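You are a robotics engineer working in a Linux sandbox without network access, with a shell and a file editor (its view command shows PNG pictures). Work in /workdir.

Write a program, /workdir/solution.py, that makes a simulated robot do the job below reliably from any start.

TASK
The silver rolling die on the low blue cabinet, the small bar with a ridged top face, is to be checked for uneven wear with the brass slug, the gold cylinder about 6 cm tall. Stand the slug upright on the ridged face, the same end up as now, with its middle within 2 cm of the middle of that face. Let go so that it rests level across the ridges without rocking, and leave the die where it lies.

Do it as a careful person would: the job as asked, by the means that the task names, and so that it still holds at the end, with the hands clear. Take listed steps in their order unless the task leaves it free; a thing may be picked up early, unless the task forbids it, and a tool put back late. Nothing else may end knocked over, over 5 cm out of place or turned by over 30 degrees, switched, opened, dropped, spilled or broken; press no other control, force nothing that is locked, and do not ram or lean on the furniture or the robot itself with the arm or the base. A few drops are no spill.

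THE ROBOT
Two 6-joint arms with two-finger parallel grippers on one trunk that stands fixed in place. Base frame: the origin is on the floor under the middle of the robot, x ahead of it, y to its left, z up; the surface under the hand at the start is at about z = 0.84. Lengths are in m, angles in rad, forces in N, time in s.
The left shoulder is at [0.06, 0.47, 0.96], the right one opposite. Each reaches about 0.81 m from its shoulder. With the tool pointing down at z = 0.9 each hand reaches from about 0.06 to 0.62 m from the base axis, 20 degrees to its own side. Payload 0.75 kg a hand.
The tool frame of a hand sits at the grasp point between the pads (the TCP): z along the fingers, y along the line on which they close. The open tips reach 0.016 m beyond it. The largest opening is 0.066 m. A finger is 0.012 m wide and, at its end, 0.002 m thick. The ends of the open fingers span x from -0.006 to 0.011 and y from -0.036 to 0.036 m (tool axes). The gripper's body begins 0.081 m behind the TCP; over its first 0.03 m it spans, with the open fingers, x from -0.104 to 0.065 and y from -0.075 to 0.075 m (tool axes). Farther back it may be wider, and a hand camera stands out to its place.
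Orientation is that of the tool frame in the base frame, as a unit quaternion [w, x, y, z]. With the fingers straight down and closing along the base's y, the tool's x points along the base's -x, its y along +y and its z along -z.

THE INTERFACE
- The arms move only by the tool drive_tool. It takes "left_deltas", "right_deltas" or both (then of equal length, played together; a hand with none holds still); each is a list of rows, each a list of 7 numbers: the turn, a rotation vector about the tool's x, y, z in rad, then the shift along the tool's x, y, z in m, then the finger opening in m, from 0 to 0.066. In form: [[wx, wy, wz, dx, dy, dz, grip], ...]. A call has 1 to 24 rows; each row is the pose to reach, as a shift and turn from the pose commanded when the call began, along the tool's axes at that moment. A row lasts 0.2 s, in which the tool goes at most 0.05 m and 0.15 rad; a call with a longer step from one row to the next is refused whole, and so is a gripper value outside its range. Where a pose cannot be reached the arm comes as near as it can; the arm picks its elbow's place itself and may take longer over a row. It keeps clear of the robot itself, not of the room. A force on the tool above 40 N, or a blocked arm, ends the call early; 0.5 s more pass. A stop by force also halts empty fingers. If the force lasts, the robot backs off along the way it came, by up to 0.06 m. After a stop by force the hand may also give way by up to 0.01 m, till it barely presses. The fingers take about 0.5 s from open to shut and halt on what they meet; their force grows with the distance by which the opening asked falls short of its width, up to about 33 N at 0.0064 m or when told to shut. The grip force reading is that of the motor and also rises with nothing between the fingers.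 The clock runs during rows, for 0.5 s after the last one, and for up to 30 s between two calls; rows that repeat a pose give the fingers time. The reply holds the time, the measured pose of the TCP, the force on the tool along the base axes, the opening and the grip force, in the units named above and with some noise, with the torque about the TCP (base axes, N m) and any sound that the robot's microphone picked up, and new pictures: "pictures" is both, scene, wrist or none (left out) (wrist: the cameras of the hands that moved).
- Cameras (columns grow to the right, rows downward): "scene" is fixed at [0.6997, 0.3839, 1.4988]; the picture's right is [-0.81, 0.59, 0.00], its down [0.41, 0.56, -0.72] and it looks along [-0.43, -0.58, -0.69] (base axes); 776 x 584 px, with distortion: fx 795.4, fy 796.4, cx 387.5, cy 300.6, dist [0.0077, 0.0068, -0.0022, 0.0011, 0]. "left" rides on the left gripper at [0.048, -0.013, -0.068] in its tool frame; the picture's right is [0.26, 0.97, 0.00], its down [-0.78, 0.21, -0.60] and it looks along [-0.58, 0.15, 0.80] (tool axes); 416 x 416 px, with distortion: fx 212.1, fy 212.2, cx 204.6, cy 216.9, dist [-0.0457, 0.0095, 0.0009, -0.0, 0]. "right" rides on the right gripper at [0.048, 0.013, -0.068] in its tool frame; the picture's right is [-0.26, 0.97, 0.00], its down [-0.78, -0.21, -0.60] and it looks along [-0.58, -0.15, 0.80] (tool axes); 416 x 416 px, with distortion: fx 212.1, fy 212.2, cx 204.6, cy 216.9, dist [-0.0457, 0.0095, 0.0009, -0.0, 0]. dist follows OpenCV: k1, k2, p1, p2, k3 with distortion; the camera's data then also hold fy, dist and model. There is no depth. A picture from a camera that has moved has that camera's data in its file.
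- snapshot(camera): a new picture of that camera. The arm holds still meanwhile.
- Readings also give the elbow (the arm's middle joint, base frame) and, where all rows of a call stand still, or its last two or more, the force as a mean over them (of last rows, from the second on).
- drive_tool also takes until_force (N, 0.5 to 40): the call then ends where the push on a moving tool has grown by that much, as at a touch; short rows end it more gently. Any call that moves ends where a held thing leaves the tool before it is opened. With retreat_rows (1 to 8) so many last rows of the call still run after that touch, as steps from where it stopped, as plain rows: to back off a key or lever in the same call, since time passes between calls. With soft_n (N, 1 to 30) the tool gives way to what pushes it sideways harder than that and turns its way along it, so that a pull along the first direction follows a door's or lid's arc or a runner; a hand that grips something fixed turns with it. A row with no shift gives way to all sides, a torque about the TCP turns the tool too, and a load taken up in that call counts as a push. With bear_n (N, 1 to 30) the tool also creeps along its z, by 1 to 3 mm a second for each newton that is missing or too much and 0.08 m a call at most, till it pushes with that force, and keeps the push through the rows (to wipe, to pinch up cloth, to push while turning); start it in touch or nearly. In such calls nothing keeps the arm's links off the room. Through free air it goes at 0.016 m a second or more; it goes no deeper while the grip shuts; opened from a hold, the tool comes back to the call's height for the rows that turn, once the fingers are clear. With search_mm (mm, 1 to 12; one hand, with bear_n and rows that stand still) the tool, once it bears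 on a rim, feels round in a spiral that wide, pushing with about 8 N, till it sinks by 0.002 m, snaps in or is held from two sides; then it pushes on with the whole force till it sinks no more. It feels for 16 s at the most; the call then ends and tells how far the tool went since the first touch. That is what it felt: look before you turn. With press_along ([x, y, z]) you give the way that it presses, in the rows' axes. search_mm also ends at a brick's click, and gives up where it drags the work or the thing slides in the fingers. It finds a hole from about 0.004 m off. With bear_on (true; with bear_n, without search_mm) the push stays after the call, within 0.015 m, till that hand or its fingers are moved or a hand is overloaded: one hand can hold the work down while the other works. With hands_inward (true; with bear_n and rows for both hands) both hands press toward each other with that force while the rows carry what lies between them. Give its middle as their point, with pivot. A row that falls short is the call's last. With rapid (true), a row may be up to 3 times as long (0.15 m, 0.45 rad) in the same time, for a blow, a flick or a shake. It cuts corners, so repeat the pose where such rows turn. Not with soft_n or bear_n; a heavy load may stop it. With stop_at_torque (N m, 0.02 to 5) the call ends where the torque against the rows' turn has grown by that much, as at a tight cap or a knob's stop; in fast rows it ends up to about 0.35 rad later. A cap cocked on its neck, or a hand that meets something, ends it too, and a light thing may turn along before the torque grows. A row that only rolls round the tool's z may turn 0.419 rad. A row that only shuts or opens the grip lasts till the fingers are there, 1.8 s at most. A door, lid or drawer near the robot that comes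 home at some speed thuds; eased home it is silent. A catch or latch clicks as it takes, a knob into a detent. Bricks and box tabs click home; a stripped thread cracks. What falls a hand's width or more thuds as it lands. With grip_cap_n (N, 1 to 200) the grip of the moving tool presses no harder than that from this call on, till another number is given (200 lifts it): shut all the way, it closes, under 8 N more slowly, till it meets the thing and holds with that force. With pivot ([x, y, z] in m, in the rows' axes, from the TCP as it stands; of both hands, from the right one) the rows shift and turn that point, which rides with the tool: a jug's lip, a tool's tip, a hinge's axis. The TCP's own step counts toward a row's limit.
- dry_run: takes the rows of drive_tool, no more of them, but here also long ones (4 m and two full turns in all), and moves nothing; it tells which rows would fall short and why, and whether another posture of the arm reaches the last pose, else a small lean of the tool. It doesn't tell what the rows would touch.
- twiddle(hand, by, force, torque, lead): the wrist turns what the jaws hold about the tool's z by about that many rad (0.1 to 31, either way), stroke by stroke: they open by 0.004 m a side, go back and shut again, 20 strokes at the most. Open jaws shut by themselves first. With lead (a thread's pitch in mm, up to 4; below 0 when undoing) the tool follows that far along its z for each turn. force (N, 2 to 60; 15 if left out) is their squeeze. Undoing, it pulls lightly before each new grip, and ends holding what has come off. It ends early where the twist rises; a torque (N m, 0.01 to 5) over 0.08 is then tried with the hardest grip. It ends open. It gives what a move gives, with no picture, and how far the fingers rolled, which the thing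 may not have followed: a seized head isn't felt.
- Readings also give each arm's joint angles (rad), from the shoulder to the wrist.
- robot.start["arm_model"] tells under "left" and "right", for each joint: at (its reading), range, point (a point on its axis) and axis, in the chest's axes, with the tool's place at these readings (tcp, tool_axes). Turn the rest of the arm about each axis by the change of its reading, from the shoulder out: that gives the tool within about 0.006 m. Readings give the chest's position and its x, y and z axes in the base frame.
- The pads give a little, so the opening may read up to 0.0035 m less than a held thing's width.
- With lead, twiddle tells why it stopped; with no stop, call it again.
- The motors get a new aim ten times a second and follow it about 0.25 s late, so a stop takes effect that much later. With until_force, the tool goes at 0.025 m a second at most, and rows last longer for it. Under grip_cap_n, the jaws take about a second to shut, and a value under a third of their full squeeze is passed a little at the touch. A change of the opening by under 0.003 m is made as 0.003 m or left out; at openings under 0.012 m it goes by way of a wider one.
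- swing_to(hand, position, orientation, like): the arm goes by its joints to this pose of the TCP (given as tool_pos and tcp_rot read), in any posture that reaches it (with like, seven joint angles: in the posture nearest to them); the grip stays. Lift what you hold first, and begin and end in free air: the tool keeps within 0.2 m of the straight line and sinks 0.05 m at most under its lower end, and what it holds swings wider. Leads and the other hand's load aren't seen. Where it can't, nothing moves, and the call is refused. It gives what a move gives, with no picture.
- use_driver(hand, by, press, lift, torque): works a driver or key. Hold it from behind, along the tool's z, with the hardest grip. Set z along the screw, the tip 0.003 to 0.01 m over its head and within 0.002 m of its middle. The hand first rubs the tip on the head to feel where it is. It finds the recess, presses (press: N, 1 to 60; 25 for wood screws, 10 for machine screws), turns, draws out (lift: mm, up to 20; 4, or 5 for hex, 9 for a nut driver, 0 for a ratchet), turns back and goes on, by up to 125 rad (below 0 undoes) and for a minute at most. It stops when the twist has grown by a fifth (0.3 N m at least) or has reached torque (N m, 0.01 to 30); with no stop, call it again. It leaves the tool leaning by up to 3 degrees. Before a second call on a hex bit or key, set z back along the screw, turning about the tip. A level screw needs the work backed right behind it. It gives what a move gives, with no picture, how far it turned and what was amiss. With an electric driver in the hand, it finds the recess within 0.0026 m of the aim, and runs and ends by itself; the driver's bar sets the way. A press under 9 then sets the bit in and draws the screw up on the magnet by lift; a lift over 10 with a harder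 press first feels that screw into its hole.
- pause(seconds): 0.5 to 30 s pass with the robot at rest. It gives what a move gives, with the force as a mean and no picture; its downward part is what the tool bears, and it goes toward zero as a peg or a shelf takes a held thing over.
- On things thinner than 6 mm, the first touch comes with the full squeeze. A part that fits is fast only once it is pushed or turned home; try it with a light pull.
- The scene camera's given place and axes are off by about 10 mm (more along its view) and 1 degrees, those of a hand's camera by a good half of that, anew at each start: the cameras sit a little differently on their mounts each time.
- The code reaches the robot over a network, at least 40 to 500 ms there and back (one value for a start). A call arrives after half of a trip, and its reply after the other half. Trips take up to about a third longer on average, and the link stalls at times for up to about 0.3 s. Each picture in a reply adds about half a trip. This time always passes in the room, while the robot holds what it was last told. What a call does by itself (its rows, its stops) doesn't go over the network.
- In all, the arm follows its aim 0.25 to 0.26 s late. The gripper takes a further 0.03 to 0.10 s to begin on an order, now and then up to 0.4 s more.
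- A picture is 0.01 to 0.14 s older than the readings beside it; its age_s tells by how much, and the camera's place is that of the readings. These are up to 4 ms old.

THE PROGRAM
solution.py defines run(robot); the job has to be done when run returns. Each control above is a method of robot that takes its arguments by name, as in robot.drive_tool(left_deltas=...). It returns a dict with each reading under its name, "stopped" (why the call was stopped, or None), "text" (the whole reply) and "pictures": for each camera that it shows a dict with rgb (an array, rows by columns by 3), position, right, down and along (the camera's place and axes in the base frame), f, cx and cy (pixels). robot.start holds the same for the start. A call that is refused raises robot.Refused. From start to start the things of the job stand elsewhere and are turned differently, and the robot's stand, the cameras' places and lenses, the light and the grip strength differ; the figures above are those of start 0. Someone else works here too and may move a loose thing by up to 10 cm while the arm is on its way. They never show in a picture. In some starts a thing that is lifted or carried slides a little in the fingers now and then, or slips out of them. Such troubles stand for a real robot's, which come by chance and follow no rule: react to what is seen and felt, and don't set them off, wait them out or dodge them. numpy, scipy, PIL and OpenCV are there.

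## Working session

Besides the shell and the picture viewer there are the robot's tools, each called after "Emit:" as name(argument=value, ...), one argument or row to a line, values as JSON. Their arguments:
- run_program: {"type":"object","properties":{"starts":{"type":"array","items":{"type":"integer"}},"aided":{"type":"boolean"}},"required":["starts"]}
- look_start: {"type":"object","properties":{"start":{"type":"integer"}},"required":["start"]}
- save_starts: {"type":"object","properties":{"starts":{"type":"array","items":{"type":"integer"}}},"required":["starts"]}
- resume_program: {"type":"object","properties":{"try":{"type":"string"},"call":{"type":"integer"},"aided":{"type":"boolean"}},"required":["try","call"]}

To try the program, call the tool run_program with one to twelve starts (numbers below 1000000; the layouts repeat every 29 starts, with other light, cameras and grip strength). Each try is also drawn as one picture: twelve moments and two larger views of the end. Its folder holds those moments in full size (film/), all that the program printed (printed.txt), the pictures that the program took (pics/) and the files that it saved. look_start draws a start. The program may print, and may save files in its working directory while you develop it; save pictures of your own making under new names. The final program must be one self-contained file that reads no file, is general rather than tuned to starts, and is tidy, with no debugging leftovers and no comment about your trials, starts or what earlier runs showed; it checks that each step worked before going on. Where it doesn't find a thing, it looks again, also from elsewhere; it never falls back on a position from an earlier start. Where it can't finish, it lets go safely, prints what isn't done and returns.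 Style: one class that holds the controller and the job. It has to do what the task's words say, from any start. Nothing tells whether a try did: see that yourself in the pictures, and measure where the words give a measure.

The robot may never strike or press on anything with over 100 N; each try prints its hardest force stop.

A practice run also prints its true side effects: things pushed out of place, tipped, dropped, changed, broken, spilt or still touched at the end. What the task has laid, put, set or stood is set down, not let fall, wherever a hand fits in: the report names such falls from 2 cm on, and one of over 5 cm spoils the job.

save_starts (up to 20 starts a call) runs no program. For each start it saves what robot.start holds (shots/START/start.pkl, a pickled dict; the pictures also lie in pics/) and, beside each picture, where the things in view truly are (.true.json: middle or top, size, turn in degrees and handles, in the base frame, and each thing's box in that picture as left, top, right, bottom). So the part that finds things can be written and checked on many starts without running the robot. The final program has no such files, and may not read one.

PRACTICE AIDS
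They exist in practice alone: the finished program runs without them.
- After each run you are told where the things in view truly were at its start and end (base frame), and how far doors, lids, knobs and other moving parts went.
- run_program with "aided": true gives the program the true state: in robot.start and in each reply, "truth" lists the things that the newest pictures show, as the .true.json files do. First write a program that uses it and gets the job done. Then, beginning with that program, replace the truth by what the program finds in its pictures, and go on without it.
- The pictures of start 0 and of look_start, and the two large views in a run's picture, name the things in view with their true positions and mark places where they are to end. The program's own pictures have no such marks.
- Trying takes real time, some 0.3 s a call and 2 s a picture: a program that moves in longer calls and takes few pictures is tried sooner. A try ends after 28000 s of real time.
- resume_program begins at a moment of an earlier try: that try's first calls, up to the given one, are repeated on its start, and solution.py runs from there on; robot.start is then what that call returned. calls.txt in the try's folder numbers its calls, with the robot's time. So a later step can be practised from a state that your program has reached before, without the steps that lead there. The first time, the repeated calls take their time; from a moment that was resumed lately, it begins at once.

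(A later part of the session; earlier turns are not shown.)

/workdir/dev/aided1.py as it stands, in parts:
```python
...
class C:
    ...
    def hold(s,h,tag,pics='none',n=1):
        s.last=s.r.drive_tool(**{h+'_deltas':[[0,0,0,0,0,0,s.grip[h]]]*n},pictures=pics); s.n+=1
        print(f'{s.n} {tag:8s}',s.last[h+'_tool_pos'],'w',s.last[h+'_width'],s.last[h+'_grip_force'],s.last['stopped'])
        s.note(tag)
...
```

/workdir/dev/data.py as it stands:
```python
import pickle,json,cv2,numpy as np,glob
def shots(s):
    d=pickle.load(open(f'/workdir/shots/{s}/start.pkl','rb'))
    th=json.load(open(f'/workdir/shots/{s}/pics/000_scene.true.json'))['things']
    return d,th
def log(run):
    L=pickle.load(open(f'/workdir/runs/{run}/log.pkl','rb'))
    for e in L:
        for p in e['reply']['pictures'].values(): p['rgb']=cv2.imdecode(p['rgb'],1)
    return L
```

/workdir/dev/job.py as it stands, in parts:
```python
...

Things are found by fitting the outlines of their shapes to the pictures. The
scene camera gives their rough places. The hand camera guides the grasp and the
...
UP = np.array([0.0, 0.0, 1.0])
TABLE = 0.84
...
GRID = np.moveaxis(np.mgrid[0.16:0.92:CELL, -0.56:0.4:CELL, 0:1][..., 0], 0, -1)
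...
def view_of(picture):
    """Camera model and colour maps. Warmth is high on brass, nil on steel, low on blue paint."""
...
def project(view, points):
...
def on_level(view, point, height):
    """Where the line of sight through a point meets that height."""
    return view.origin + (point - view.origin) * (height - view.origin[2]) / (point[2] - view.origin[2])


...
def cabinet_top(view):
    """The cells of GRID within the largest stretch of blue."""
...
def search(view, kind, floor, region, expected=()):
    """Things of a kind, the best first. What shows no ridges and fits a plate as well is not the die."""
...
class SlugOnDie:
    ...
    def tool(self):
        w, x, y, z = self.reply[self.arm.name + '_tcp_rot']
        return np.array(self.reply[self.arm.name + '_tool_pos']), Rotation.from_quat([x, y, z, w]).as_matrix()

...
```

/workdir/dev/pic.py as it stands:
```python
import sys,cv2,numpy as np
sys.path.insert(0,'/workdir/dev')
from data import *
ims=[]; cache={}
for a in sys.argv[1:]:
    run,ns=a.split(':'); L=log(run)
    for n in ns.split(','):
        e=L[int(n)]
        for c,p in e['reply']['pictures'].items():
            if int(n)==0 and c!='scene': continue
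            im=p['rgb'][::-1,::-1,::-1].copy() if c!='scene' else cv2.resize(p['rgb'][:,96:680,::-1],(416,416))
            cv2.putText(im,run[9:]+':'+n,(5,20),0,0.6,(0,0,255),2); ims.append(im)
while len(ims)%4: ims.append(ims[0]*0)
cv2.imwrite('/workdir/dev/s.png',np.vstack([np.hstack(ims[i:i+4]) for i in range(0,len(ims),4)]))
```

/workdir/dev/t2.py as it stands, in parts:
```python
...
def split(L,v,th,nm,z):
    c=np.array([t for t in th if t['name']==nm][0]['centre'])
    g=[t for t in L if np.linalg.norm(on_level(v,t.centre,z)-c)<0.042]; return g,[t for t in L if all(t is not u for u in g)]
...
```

View /workdir/dev/s.png

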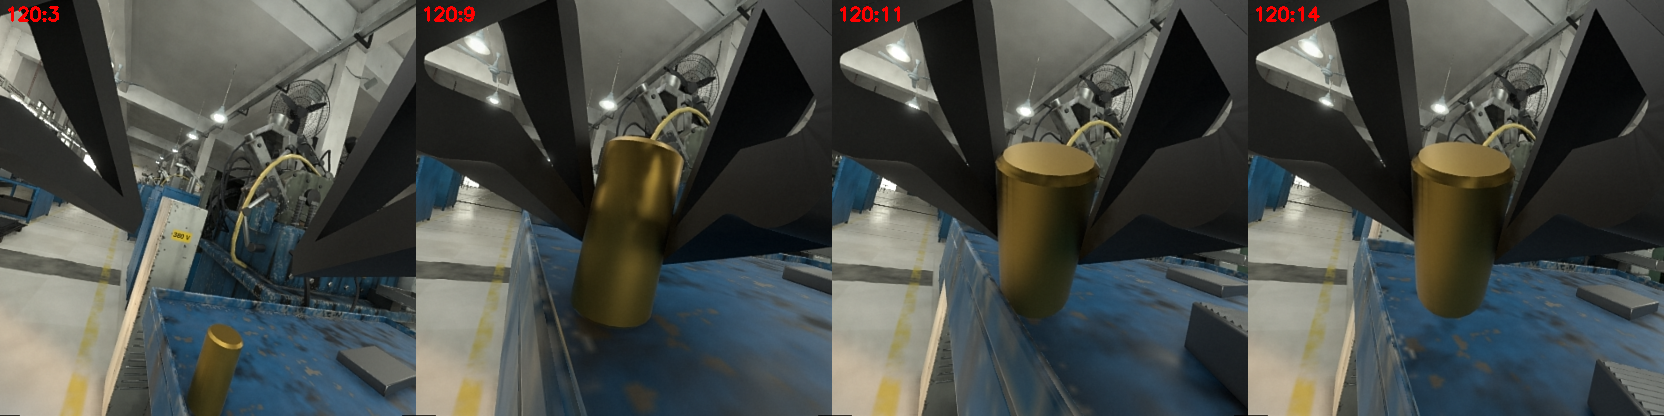

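```bash
cd /workdir; python dev/pic.py 013_start116:5,7,9,11,13,21,31,34; head -48 runs/013_start116/out.txt | cut -c1-130
```

```text
#0 0.0  
     saw slug [582  33 870] lean [0. 0.] yaw 40 score 0.99 
     saw die [408 -91 851] lean [0. 0.] yaw 100 score 0.95 
#1 3.9 choose_arm.park.move r w66.1 F7 err [-1 -1  0] r0.250 t0/0
#2 7.6 inspect.move l w66.1 F7 err [-1  2 -1] r0.551 t44/0
#3 8.5 inspect l w66.1 F7 
     saw die [ 420 -110  838] lean [-1.6 -0.8] yaw 94 score 0.97 
#4 11.0 pick.inspect.move l w66.1 F16 err [-1 -1 -1] r0.570 t44/0
#5 11.9 pick.inspect l w66.1 F16 
     saw slug [605  12 850] lean [-3.7 -3.2] yaw 7 score 1.00 
#6 14.5 pick.move l w66.1 F17 err [ 0  0 -3] r0.666 t56/0
#7 15.4 pick l w66.1 F16 
     saw slug [590  15 866] lean [-5.6 -3.3] yaw -2 score 1.00 
#8 17.6 pick.move l w66.1 F22 err [ 0  0 -2] r0.700 t56/7
#9 18.5 pick l w66.1 F21 
#10 20.5 pick.set_grip l w23.1 F11
#11 21.4 pick.watch_slug l w23.1 F9 
     saw slug [589  14 868] lean [-6.6 -3.2] yaw -30 score 0.84 [9.4 0.9 2.6]
#12 23.9 lift.draw_in l w23.1 F26 err [1 2 2] r0.661 t56/7
#13 24.9 lift.draw_in.watch_slug l w23.1 F25 
     saw slug [559  42 870] lean [-5.4 -3.7] yaw -28 score 0.82 [9.  1.1 2.9]
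#14 26.6 lift.move l w23.1 F13 err [ 0 -2  0] r0.660 t56/7
#15 27.5 lift.watch_slug l w23.1 F13 
     saw slug [559  40 909] lean [-6.9 -2.9] yaw -26 score 0.81 [8.8 1.1 2.8]
#16 31.1 centre_over_die.carry.move l w22.7 F20 err [ 0  1 -2] r0.658 t56/7
#17 32.0 centre_over_die.watch_slug l w22.7 F20 
     saw slug [402 -87 894] lean [-7.2 -0.7] yaw -58 score 0.87 [10.9  1.5  1.9]
     saw die [ 413 -109  846] lean [-3.5 -1.9] yaw 94 score 0.77 
#18 33.8 centre_over_die.carry.move l w22.0 F22 err [ 0  1 -1] r0.681 t56/7
#19 34.8 centre_over_die.watch_slug l w22.0 F21 
     saw slug [ 407 -108  895] lean [-7.8  0.7] yaw -50 score 0.93 [13.4  1.7  0.9]
     saw die [ 414 -102  849] lean [-3.  -1.1] yaw 93 score 0.60 
#20 36.6 centre_over_die.carry.move l w22.0 F23 err [1 0 0] r0.680 t52/4
#21 37.5 centre_over_die.watch_slug l w22.0 F23 
     saw slug [ 413 -103  899] lean [-3.8 -0.8] yaw -65 score 0.89 [13.4  1.7  0.7]
     saw die [ 418 -107  844] lean [-1.2 -1. ] yaw 92 score 0.59 
#22 39.2 centre_over_die.carry.move l w22.0 F22 err [1 0 0] r0.686 t52/4
#23 40.1 centre_over_die.watch_slug l w22.0 F21 
     saw slug [ 416 -109  895] lean [-4.  -0.7] yaw -46 score 0.87 [13.7  1.4  0.8]
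     saw die [ 417 -103  846] lean [-0.7 -0.2] yaw 92 score 0.55 
#24 41.6 centre_over_die.carry.move l w22.0 F28 err [0 0 1] r0.682 t52/4
#25 42.5 centre_over_die.watch_slug l w22.0 F28 
     saw slug [ 416 -102  899] lean [-4.  -0.3] yaw -39 score 0.88 [13.5  1.7  0.6]
     saw die [ 418 -108  843] lean [-1.1 -0.9] yaw 92 score 0.60 
#26 44.1 centre_over_die.carry.move l w22.0 F22 err [-2  2 -2] r0.687 t52/4
#27 45.0 centre_over_die.watch_slug l w22.0 F23 
     saw slug [ 414 -108  893] lean [-3.8 -1. ] yaw -33 score 0.87 [13.6  1.7  0.8]
     saw die [ 420 -111  842] lean [-1.2 -0.8] yaw 90 score 0.55 
```

View /workdir/dev/s.png

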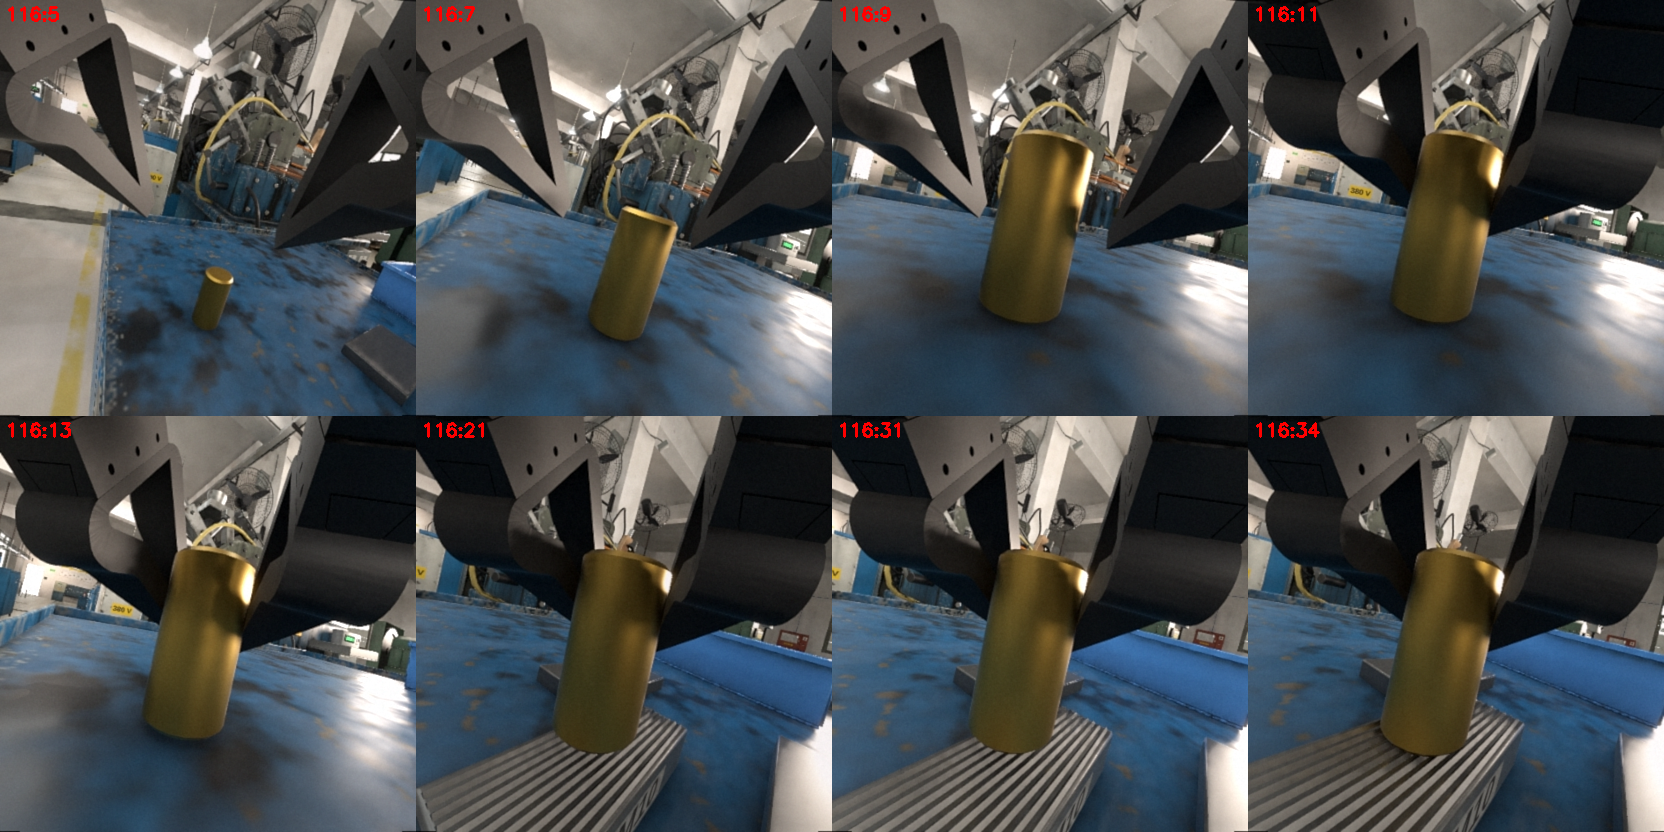

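```bash
cd /workdir; cat > dev/t16.py <<'E'
import sys,cv2,numpy as np,re,os,pickle
sys.path.insert(0,'/workdir/dev')
from data import *
from job import *
out=[]
for run in sorted(os.listdir('runs')):
    if run[:3] not in ('010','011','012','013') : continue
    L=pickle.load(open(f'runs/{run}/log.pkl','rb')); seen=set()
    for i,e in enumerate(L):
        if e['tag']=='pick.set_grip':
            h=list(e['kw'])[1].split('_')[0]
            if h in seen: continue
            seen.add(h)
            p=L[i-1]['reply']['pictures'].get(h); q=L[i+1]['reply']['pictures'].get(h)
            if p is None or q is None: continue
            p['rgb']=cv2.imdecode(p['rgb'],1); q['rgb']=cv2.imdecode(q['rgb'],1)
            out.append(dict(run=run,h=h,w=e['reply'][h+'_width'],f=e['reply'][h+'_grip_force'],p=p,q=q,r=L[i-1]['reply']|{'pictures':0}))
out.sort(key=lambda o:o['w']); pickle.dump(out,open('dev/grips.pkl','wb'))
print([(o['run'][9:],o['h'][0],round(o['w']*1e3,1),o['f']) for o in out])
ims=[]
for o in out[:6]+out[-6:]:
    r=o['r']; h=o['h']; w,x,y,z=r[h+'_tcp_rot']; R=Rotation.from_quat([x,y,z,w]).as_matrix(); P=np.array(r[h+'_tool_pos'])
    v=view_of(o['p']); im=o['p']['rgb'][...,::-1].copy()
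    for q in project(v,P+np.array([[0,.033,.016],[0,-.033,.016],[0,0,0]])@R.T): cv2.circle(im,tuple(np.round(q).astype(int)),2,(0,0,255),-1)
    im=im[::-1,::-1].copy(); cv2.putText(im,'%s %.1f'%(o['run'][9:],o['w']*1e3),(5,20),0,0.6,(0,255,0),2); ims.append(im)
cv2.imwrite('dev/s.png',np.vstack([np.hstack(ims[i:i+4]) for i in (0,4,8)]))
E
python dev/t16.py
```

```text
[('116', 'l', 23.1, 32.7), ('106', 'r', 23.9, 22.7), ('111', 'r', 25.1, 32.5), ('14', 'r', 25.6, 22.0), ('121', 'r', 25.6, 33.2), ('123', 'r', 25.7, 30.9), ('118', 'r', 25.9, 30.1), ('108', 'r', 26.0, 33.0), ('109', 'r', 27.0, 32.7), ('113', 'r', 27.4, 28.4), ('122', 'r', 28.4, 32.9), ('112', 'l', 28.7, 28.8), ('125', 'r', 28.7, 33.1), ('104', 'r', 28.8, 33.0), ('117', 'r', 28.9, 26.1), ('120', 'l', 28.9, 26.5), ('3', 'r', 29.0, 25.3), ('3', 'l', 29.0, 25.1), ('105', 'r', 29.0, 29.6), ('107', 'l', 29.1, 30.2), ('104', 'r', 29.1, 33.0), ('115', 'r', 29.1, 24.3), ('110', 'r', 29.2, 20.9), ('124', 'l', 29.2, 21.9), ('114', 'r', 29.3, 19.6), ('105', 'r', 29.3, 29.7), ('115', 'r', 29.4, 23.8)]
```

View /workdir/dev/s.png

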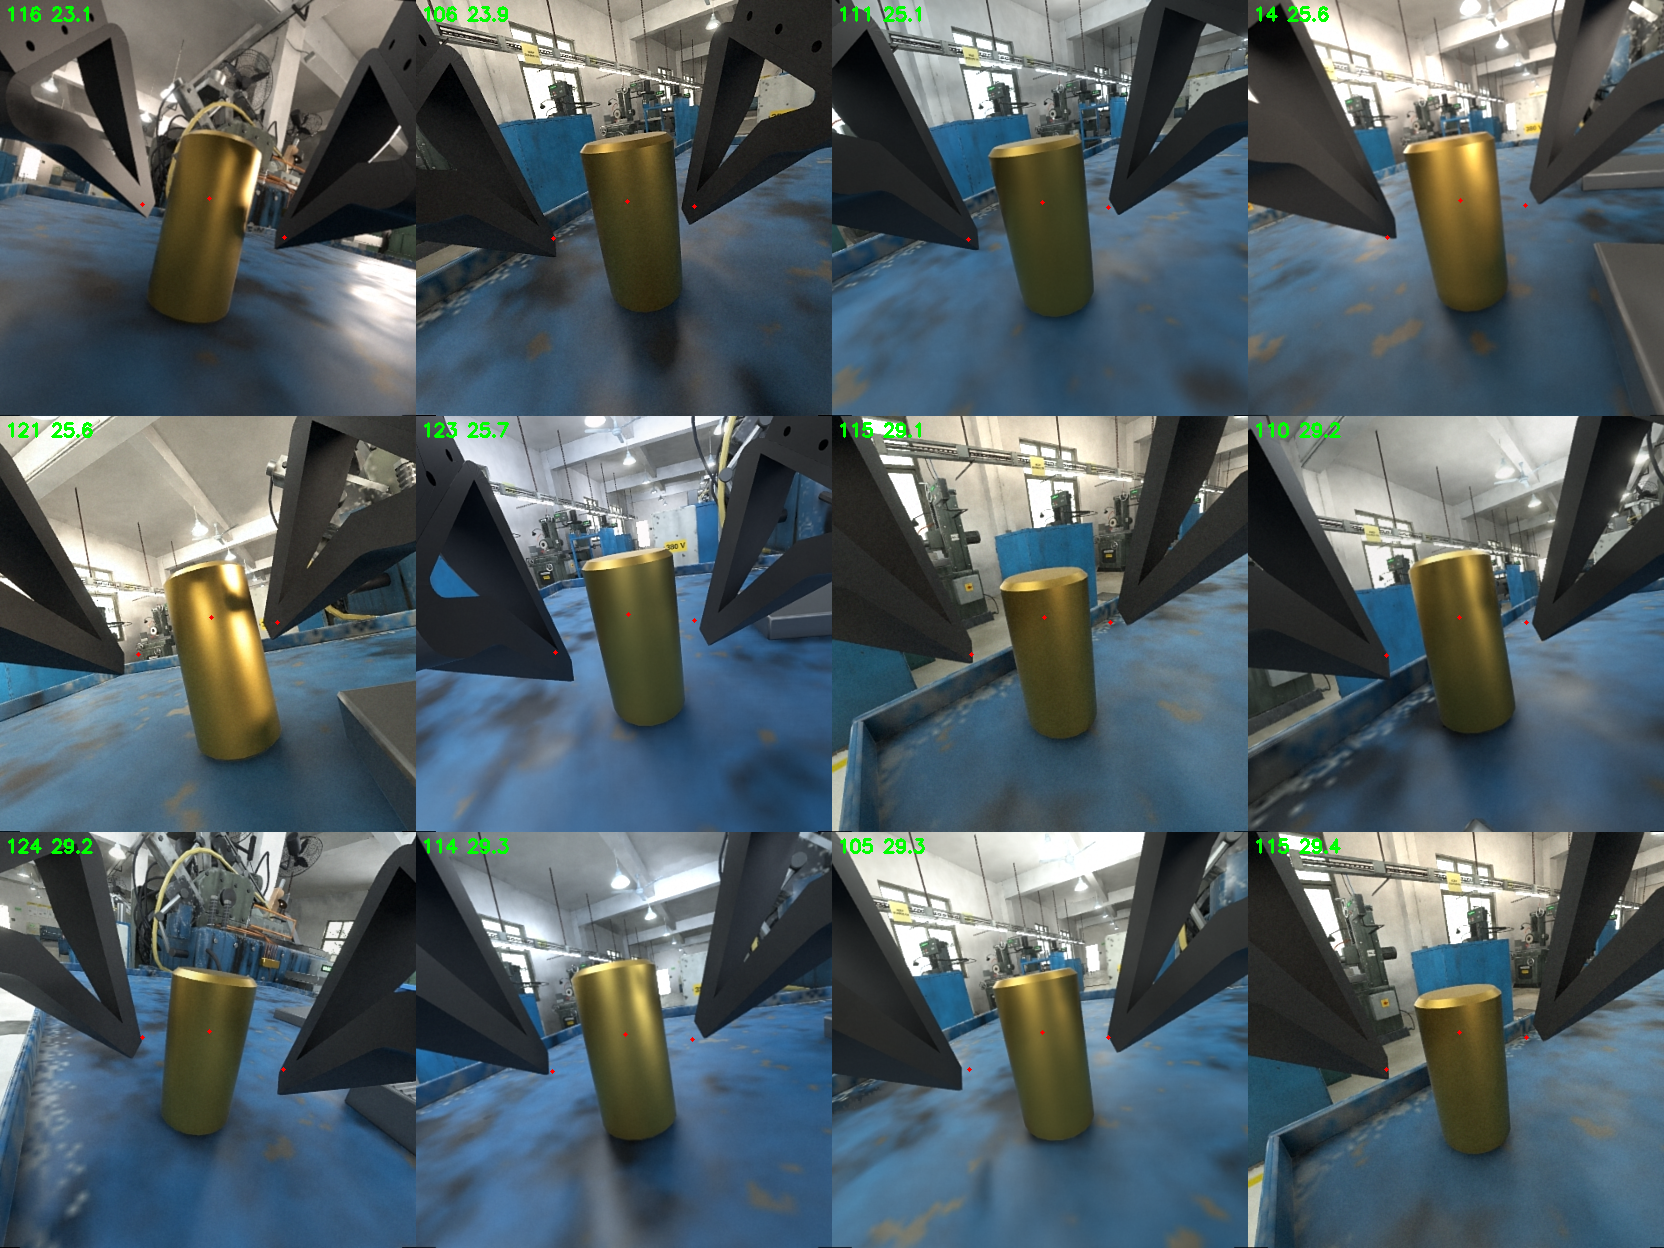

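```bash
cd /workdir; cat > dev/slide.py <<'E'
import sys,re,os,numpy as np
for run in sorted(os.listdir('runs')):
    if not any(run.startswith(a) for a in sys.argv[1:]): continue
    segs=open(f'runs/{run}/out.txt').read().split('pick.set_grip')[1:]
    for sg in segs[:2]:
        H=[np.array(m.split(),float) for m in re.findall(r'score \S+ \[(.*?)\]',sg)]
        ws=[float(w) for w in re.findall(r' w(\S+)',sg) if float(w)<40]
        if len(H)<2: continue
        print(run,'w %.1f->%.1f'%(ws[0],ws[-1]),'held',H[0],'moved',np.round(H[-1]-H[0],1),'t',re.findall(r' t(\d+)/',sg)[0])
E
python dev/slide.py 011 012 013 | sort -k3,3 | awk '!s[$1]++'
```

```text
012_start106 w 23.9->23.8 held [9.1 1.7 1.6] moved [ 0.2 -0.3  1.8] t 35
012_start111 w 25.1->25.0 held [ 9.2 -4.   2. ] moved [ 0.1 -0.3  0. ] t 35
011_start14 w 25.6->25.5 held [10.4 -5.2  2. ] moved [1.3 0.  1.6] t 35
012_start108 w 26.0->26.0 held [10.   5.7  3.2] moved [ 0.  -0.1  0.2] t 35
012_start109 w 27.0->27.0 held [ 7. -5.  1.] moved [-0.3  0.1  0.5] t 35
012_start113 w 27.4->27.4 held [7.3 6.2 9.1] moved [-0.4  0.5  0.1] t 35
012_start112 w 28.7->28.7 held [ 9.4 -4.4  7.1] moved [ 0.8 -0.3 -0.7] t 35
012_start104 w 28.8->28.8 held [3.7 5.1 5.1] moved [ 0.6 -0.4  2.1] t 35
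012_start105 w 29.0->28.9 held [7.7 1.9 1.7] moved [0.5 0.8 0.1] t 35
011_start3 w 29.0->29.0 held [10.1  1.4  2.8] moved [0.1 0.3 0.6] t 48
012_start107 w 29.1->28.9 held [3.9 1.1 5.7] moved [-0.2  0.2  0.7] t 39
012_start115 w 29.1->29.1 held [ 8.7 -2.6  2.6] moved [0.4 0.1 1.4] t 35
012_start110 w 29.2->29.2 held [ 6.8 -2.   3.9] moved [ 0.3 -0.2  0.3] t 47
012_start114 w 29.3->29.3 held [ 3.9 -0.9  2.1] moved [0.4 0.  0.2] t 41Traceback (most recent call last):
  File "/workdir/dev/slide.py", line 7, in <module>
    ws=[float(w) for w in re.findall(r' w(\S+)',sg) if float(w)<40]
                                                       ~~~~~^^^
ValueError: could not convert string to float: 'atch_slug'
```

```bash
cd /workdir; sed -i "s/r' w(\\\\S+)'/r' w([0-9.]+)'/" dev/slide.py; python dev/slide.py 013 | sort -k3,3; python - <<'E'
import pickle,numpy as np
d=pickle.load(open('/workdir/shots/0/start.pkl','rb'))
print(d.keys()); m=d['arm_model']['left']
for k in m: print(k,m[k])
E
cat dev/kin.py | head -40
```

```text
013_start116 w 23.1->21.7 held [9.4 0.9 2.6] moved [ 4.9  0.8 -2.7] t 56
013_start116 w 23.4->23.4 held [6.6 1.5 4.4] moved [ 1.   0.1 -0.5] t 45
013_start121 w 25.6->25.6 held [14.8  6.4  1.7] moved [ 0.5  0.7 -0.1] t 58
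013_start123 w 25.7->25.7 held [ 8.7 -6.3  2.3] moved [ 0.   0.8 -0.4] t 35
013_start118 w 25.9->25.9 held [5.7 1.7 4.7] moved [ 0.3 -0.6 -0.9] t 35
013_start122 w 28.4->28.6 held [ 9.  -0.7  1.3] moved [-0.3 -0.7  0. ] t 35
013_start125 w 28.7->28.7 held [6.4 0.  8.4] moved [ 0.2 -0.2  0.2] t 35
013_start117 w 28.9->28.9 held [7.2 5.6 0.6] moved [0.  0.1 0. ] t 50
013_start120 w 28.9->28.9 held [10.5 -2.9  2.6] moved [1.8 1.2 0.1] t 57
013_start104 w 29.1->29.1 held [4.3 5.3 5.9] moved [ 0.4 -0.2 -0.8] t 35
013_start115 w 29.1->29.1 held [11.6 -2.3  8.5] moved [ 0.4  0.2 -1.4] t 35
013_start124 w 29.2->29.2 held [4.9 1.8 6.4] moved [-0.7  0.3 -0.2] t 35
013_start105 w 29.3->29.3 held [5.9 2.2 4.1] moved [-0.7  0.2  0.5] t 38
dict_keys(['stopped', 'text', 'time_s', 'left_tool_pos', 'left_tcp_rot', 'left_contact_force', 'left_ft_torque', 'left_width', 'left_grip_force', 'left_joint angles', 'left_elbow', 'right_tool_pos', 'right_tcp_rot', 'right_contact_force', 'right_ft_torque', 'right_width', 'right_grip_force', 'right_joint angles', 'right_elbow', 'chest position', 'chest axes', 'pictures', 'arm_model'])
at [0.90408, 0.28641, 0.0, 1.21999, 0.00192, 1.64654, 0.90059]
range [[-3.05433, 3.05433], [-1.81514, 1.22173], [0.0, 0.0], [0.03491, 3.10669], [-3.05433, 3.05433], [-1.8326, 2.19911], [-3.05433, 3.05433]]
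point [[0.06, 0.47, -0.0481], [0.06, 0.47, 0.0], [0.06, 0.47, 0.0], [0.1477, 0.3585, 0.271], [0.2712, 0.2017, 0.2838], [0.3329, 0.1233, 0.2903], [0.332, 0.1241, 0.1855]]
axis [[0.0, 0.0, -1.0], [0.7858, 0.6184, 0.0], [0.0, 0.0, 0.0], [0.7858, 0.6184, 0.0], [-0.6172, 0.7842, -0.0643], [0.7859, 0.6183, -0.002], [0.0085, -0.0077, 0.9999]]
slides [False, False, False, False, False, False, False]
tcp [0.3313, 0.1248, 0.0905]
tool_axes [[-1.0, 0.0027, 0.0078], [0.0028, 1.0, 0.0076], [-0.0077, 0.0077, -0.9999]]
import numpy as np
from scipy.spatial.transform import Rotation as Rot
def rot(q): return Rot.from_quat([q[1],q[2],q[3],q[0]]).as_matrix()
def frame(yaw,tilt):
    return (Rot.from_euler('z',yaw)*Rot.from_euler('y',np.pi-tilt)).as_matrix()
class Kin:
    def __init__(s,start,h):
        m=start['arm_model'][h]; s.J=[0,1,3,4,5,6]
        C=np.array(start['chest axes']).T; c=np.array(start['chest position'])
        s.at=np.array(m['at'])[s.J]; s.rng=np.array(m['range'])[s.J]
        s.pt=np.array(m['point'])[s.J]@C.T+c; s.ax=np.array(m['axis'])[s.J]@C.T
        s.ax/=np.linalg.norm(s.ax,axis=1)[:,None]
        s.tcp=C@np.array(m['tcp'])+c; s.R0=Rot.from_matrix(C@np.array(m['tool_axes']).T).as_matrix()
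    def fk(s,q,jac=False):
        R=np.eye(3); t=np.zeros(3); A=[];P=[]
        for i in range(6):
            A.append(R@s.ax[i]); P.append(R@s.pt[i]+t)
            Ri=Rot.from_rotvec(s.ax[i]*(q[i]-s.at[i])).as_matrix()
            t=t+R@(s.pt[i]-Ri@s.pt[i]); R=R@Ri
        p=R@s.tcp+t; Rt=R@s.R0
        if not jac: return p,Rt
        A=np.array(A);P=np.array(P)
        return p,Rt,np.vstack([np.cross(A,p-P).T,A.T])
    def ik(s,p,R,q):
        q=np.array(q,float)
        for _ in range(60):
            p1,R1,J=s.fk(q,True)
            e=np.r_[p-p1,Rot.from_matrix(R@R1.T).as_rotvec()]
            if np.abs(e).max()<1e-6: break
            d=np.linalg.solve(J.T@J+1e-5*np.eye(6),J.T@e)
            q+=d*min(1,0.3/np.abs(d).max())
        return q
```

```bash
cd /workdir; cat > dev/t17.py <<'E'
import sys,cv2,numpy as np,pickle
sys.path.insert(0,'/workdir/dev')
from job import *
from data import *
ims=[]
for s in range(40):
    d,th=shots(s); p=d['pictures']['scene']; v=view_of(p); top=cabinet_top(v)
    c=np.array([t for t in th if t['name']=='brass slug'][0]['centre']); dc=np.array([t for t in th if t['name']=='rolling die'][0]['centre'])
    b=[t['centre'] for t in th if 'bin' in t['name']]; dr=[t['centre'] for t in th if 'dies drawer' in t['name']]
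    f=on_level(v,search(v,'slug',TABLE,top)[0].centre,0.87); off=f-c
    row=np.argmin(np.abs(GRID[:,0,0]-f[0])); ymax=GRID[row,top[row],1].max()-off[1]
    col=np.argmin(np.abs(GRID[0,:,1]-f[1]+0.05)); xs=GRID[top[:,col],col,0]-off[0]
    rl,rr=[np.hypot(c[0]-.06,c[1]-y) for y in (.47,-.47)]; dl,dr_=[np.hypot(dc[0]-.06,dc[1]-y) for y in (.47,-.47)]
    print(s,'slug',c[:2],'r %.3f %.3f die r %.3f %.3f'%(rl,rr,dl,dr_),'bin',b[0][:2] if b else '','ymax %.3f'%ymax,'x %.3f %.3f'%(xs.min(),xs.max()))
    if s in (4,33,0,3,1,30):
        im=p['rgb'][...,::-1].copy()
        for q in project(v,GRID[top&~ndimage.binary_erosion(top)]+TABLE*UP): cv2.circle(im,tuple(np.round(q).astype(int)),1,(255,0,255),-1)
        ims.append(cv2.resize(im,None,fx=.7,fy=.7,interpolation=cv2.INTER_AREA))
cv2.imwrite('dev/s.png',np.vstack([np.hstack(ims[i:i+3]) for i in (0,3)]))
E
python dev/t17.py
```

```text
0 slug [0.58  0.033] r 0.679 0.723 die r 0.659 0.513 bin [0.46, -0.405] ymax 0.065 x 0.265 0.693
1 slug [ 0.608 -0.041] r 0.749 0.696 die r 0.607 0.504 bin [0.46, -0.455] ymax 0.109 x 0.269 0.849
2 slug [ 0.544 -0.181] r 0.811 0.564 die r 0.718 0.590 bin [0.46, -0.455] ymax 0.092 x 0.271 0.583
3 slug [ 0.634 -0.057] r 0.779 0.707 die r 0.682 0.755 bin [0.46, -0.405] ymax 0.133 x 0.262 0.818
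4 slug [0.644 0.06 ] r 0.714 0.789 die r 0.694 0.646 bin [0.41, -0.455] ymax 0.108 x 0.191 0.783
5 slug [ 0.695 -0.132] r 0.875 0.719 die r 0.652 0.601 bin [0.46, -0.455] ymax 0.110 x 0.244 0.688
6 slug [ 0.558 -0.09 ] r 0.749 0.626 die r 0.607 0.463 bin [0.41, -0.455] ymax 0.032 x 0.215 0.739
7 slug [ 0.555 -0.162] r 0.803 0.583 die r 0.663 0.619 bin [0.41, -0.505] ymax 0.020 x 0.190 0.674
8 slug [0.419 0.074] r 0.535 0.652 die r 0.600 0.516 bin [0.46, -0.405] ymax 0.161 x 0.267 0.691
9 slug [ 0.494 -0.007] r 0.645 0.635 die r 0.780 0.493 bin [0.46, -0.455] ymax 0.113 x 0.254 0.746
10 slug [ 0.573 -0.091] r 0.760 0.638 die r 0.550 0.588 bin [0.46, -0.455] ymax 0.107 x 0.254 0.718
11 slug [0.516 0.068] r 0.608 0.705 die r 0.615 0.562 bin [0.51, -0.455] ymax 0.107 x 0.315 0.755
12 slug [ 0.508 -0.049] r 0.686 0.615 die r 0.600 0.486 bin [0.46, -0.455] ymax -0.013 x 0.274 0.546
13 slug [ 0.536 -0.148] r 0.780 0.575 die r 0.629 0.516 bin [0.46, -0.505] ymax 0.018 x 0.265 0.593
14 slug [ 0.42  -0.208] r 0.768 0.445 die r 0.714 0.390 bin [0.46, -0.505] ymax 0.052 x 0.264 0.624
15 slug [ 0.566 -0.128] r 0.783 0.611 die r 0.537 0.597 bin [0.46, -0.405] ymax 0.154 x 0.256 0.728
16 slug [0.564 0.118] r 0.615 0.774 die r 0.569 0.648 bin [0.46, -0.405] ymax 0.155 x 0.270 0.750
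17 slug [ 0.387 -0.076] r 0.636 0.512 die r 0.553 0.597 bin [0.41, -0.455] ymax 0.084 x 0.197 0.505
18 slug [ 0.587 -0.086] r 0.766 0.652 die r 0.611 0.498 bin [0.46, -0.455] ymax 0.090 x 0.261 0.661
19 slug [0.502 0.001] r 0.644 0.646 die r 0.654 0.495 bin [0.46, -0.455] ymax 0.106 x 0.268 0.676
20 slug [0.535 0.117] r 0.592 0.755 die r 0.641 0.537 bin [0.51, -0.405] ymax 0.122 x 0.312 0.604
21 slug [ 0.458 -0.217] r 0.794 0.472 die r 0.726 0.534 bin [0.41, -0.455] ymax 0.109 x 0.176 0.500
22 slug [ 0.504 -0.043] r 0.678 0.616 die r 0.623 0.555 bin [0.41, -0.505] ymax 0.053 x 0.192 0.532
23 slug [ 0.569 -0.008] r 0.698 0.687 die r 0.701 0.581 bin [0.46, -0.505] ymax 0.051 x 0.266 0.742
24 slug [ 0.452 -0.031] r 0.636 0.589 die r 0.588 0.500 bin [0.46, -0.455] ymax 0.092 x 0.258 0.502
25 slug [0.522 0.004] r 0.656 0.662 die r 0.589 0.546 bin [0.46, -0.455] ymax 0.077 x 0.263 0.579
26 slug [ 0.557 -0.132] r 0.781 0.601 die r 0.677 0.637 bin [0.51, -0.405] ymax 0.153 x 0.317 0.573
27 slug [ 0.615 -0.116] r 0.807 0.658 die r 0.711 0.557 bin [0.46, -0.505] ymax -0.035 x 0.271 0.771
28 slug [0.356 0.039] r 0.523 0.589 die r 0.662 0.526 bin [0.46, -0.455] ymax 0.102 x 0.256 0.808
29 slug [0.58  0.033] r 0.679 0.723 die r 0.659 0.513 bin [0.46, -0.405] ymax 0.253 x 0.266 0.766
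30 slug [ 0.608 -0.041] r 0.749 0.696 die r 0.607 0.504 bin  ymax 0.107 x 0.267 0.791
31 slug [ 0.544 -0.181] r 0.811 0.564 die r 0.718 0.590 bin [0.46, -0.455] ymax 0.105 x 0.232 0.584
32 slug [ 0.634 -0.057] r 0.779 0.707 die r 0.682 0.755 bin [0.46, -0.405] ymax 0.154 x 0.262 0.686
33 slug [0.644 0.06 ] r 0.714 0.789 die r 0.694 0.646 bin [0.41, -0.455] ymax 0.109 x 0.200 0.764
34 slug [ 0.695 -0.132] r 0.875 0.719 die r 0.652 0.601 bin [0.46, -0.455] ymax 0.025 x 0.242 0.866
35 slug [ 0.558 -0.09 ] r 0.749 0.626 die r 0.607 0.463 bin [0.41, -0.455] ymax 0.100 x 0.199 0.615
36 slug [ 0.555 -0.162] r 0.803 0.583 die r 0.663 0.619 bin [0.41, -0.505] ymax 0.055 x 0.210 0.782
37 slug [0.419 0.074] r 0.535 0.652 die r 0.600 0.516 bin [0.46, -0.405] ymax 0.151 x 0.277 0.601
38 slug [ 0.494 -0.007] r 0.645 0.635 die r 0.780 0.493 bin [0.46, -0.455] ymax 0.274 x 0.271 0.875
39 slug [ 0.573 -0.091] r 0.760 0.638 die r 0.550 0.588 bin [0.46, -0.455] ymax 0.116 x 0.246 0.610
```

View /workdir/dev/s.png

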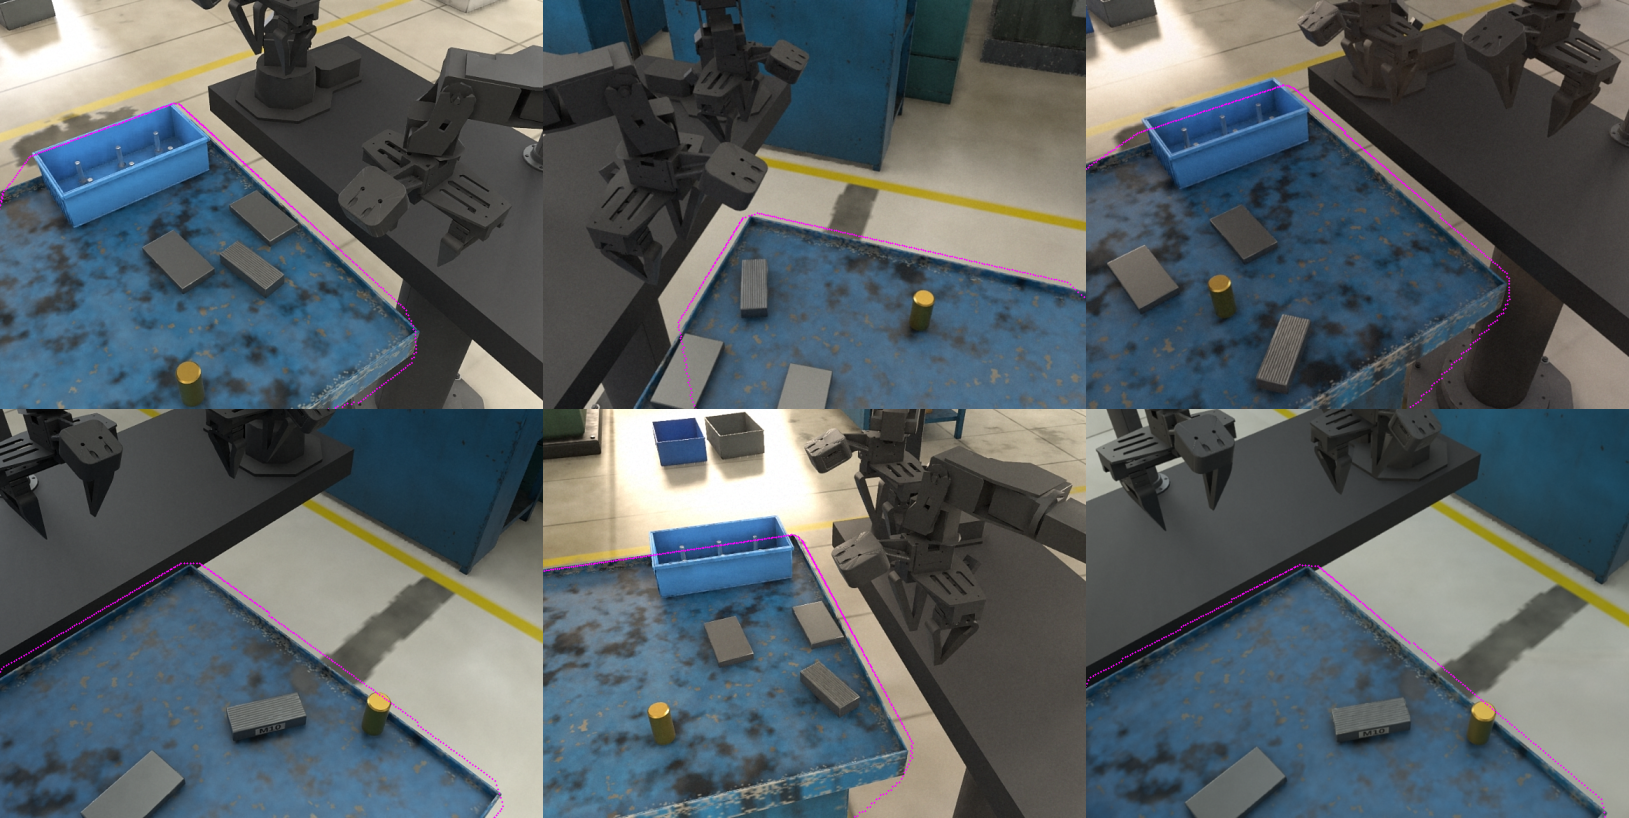

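```bash
cd /workdir; python - <<'E'
import sys; sys.path.insert(0,'dev')
from data import *; from job import *
L=log('013_start120'); ims=[]
for n in (24,26,28,32):
    for c,p in L[n]['reply']['pictures'].items():
        v=view_of(p); q=project(v,np.array([0.461,0.026,0.855]))
        ys,xs=np.nonzero(ndimage.binary_opening(v.warmth>0.6,iterations=2)); k=np.hypot(xs-q[0],ys-q[1])<70; q=np.array([xs[k].mean(),ys[k].mean()])
        ims.append(cv2.resize(cv2.getRectSubPix(p['rgb'][...,::-1].copy(),(100,100),tuple(q)),(400,400),interpolation=cv2.INTER_CUBIC))
cv2.imwrite('dev/s.png',np.hstack(ims))
E
```

```text
(no output)
```

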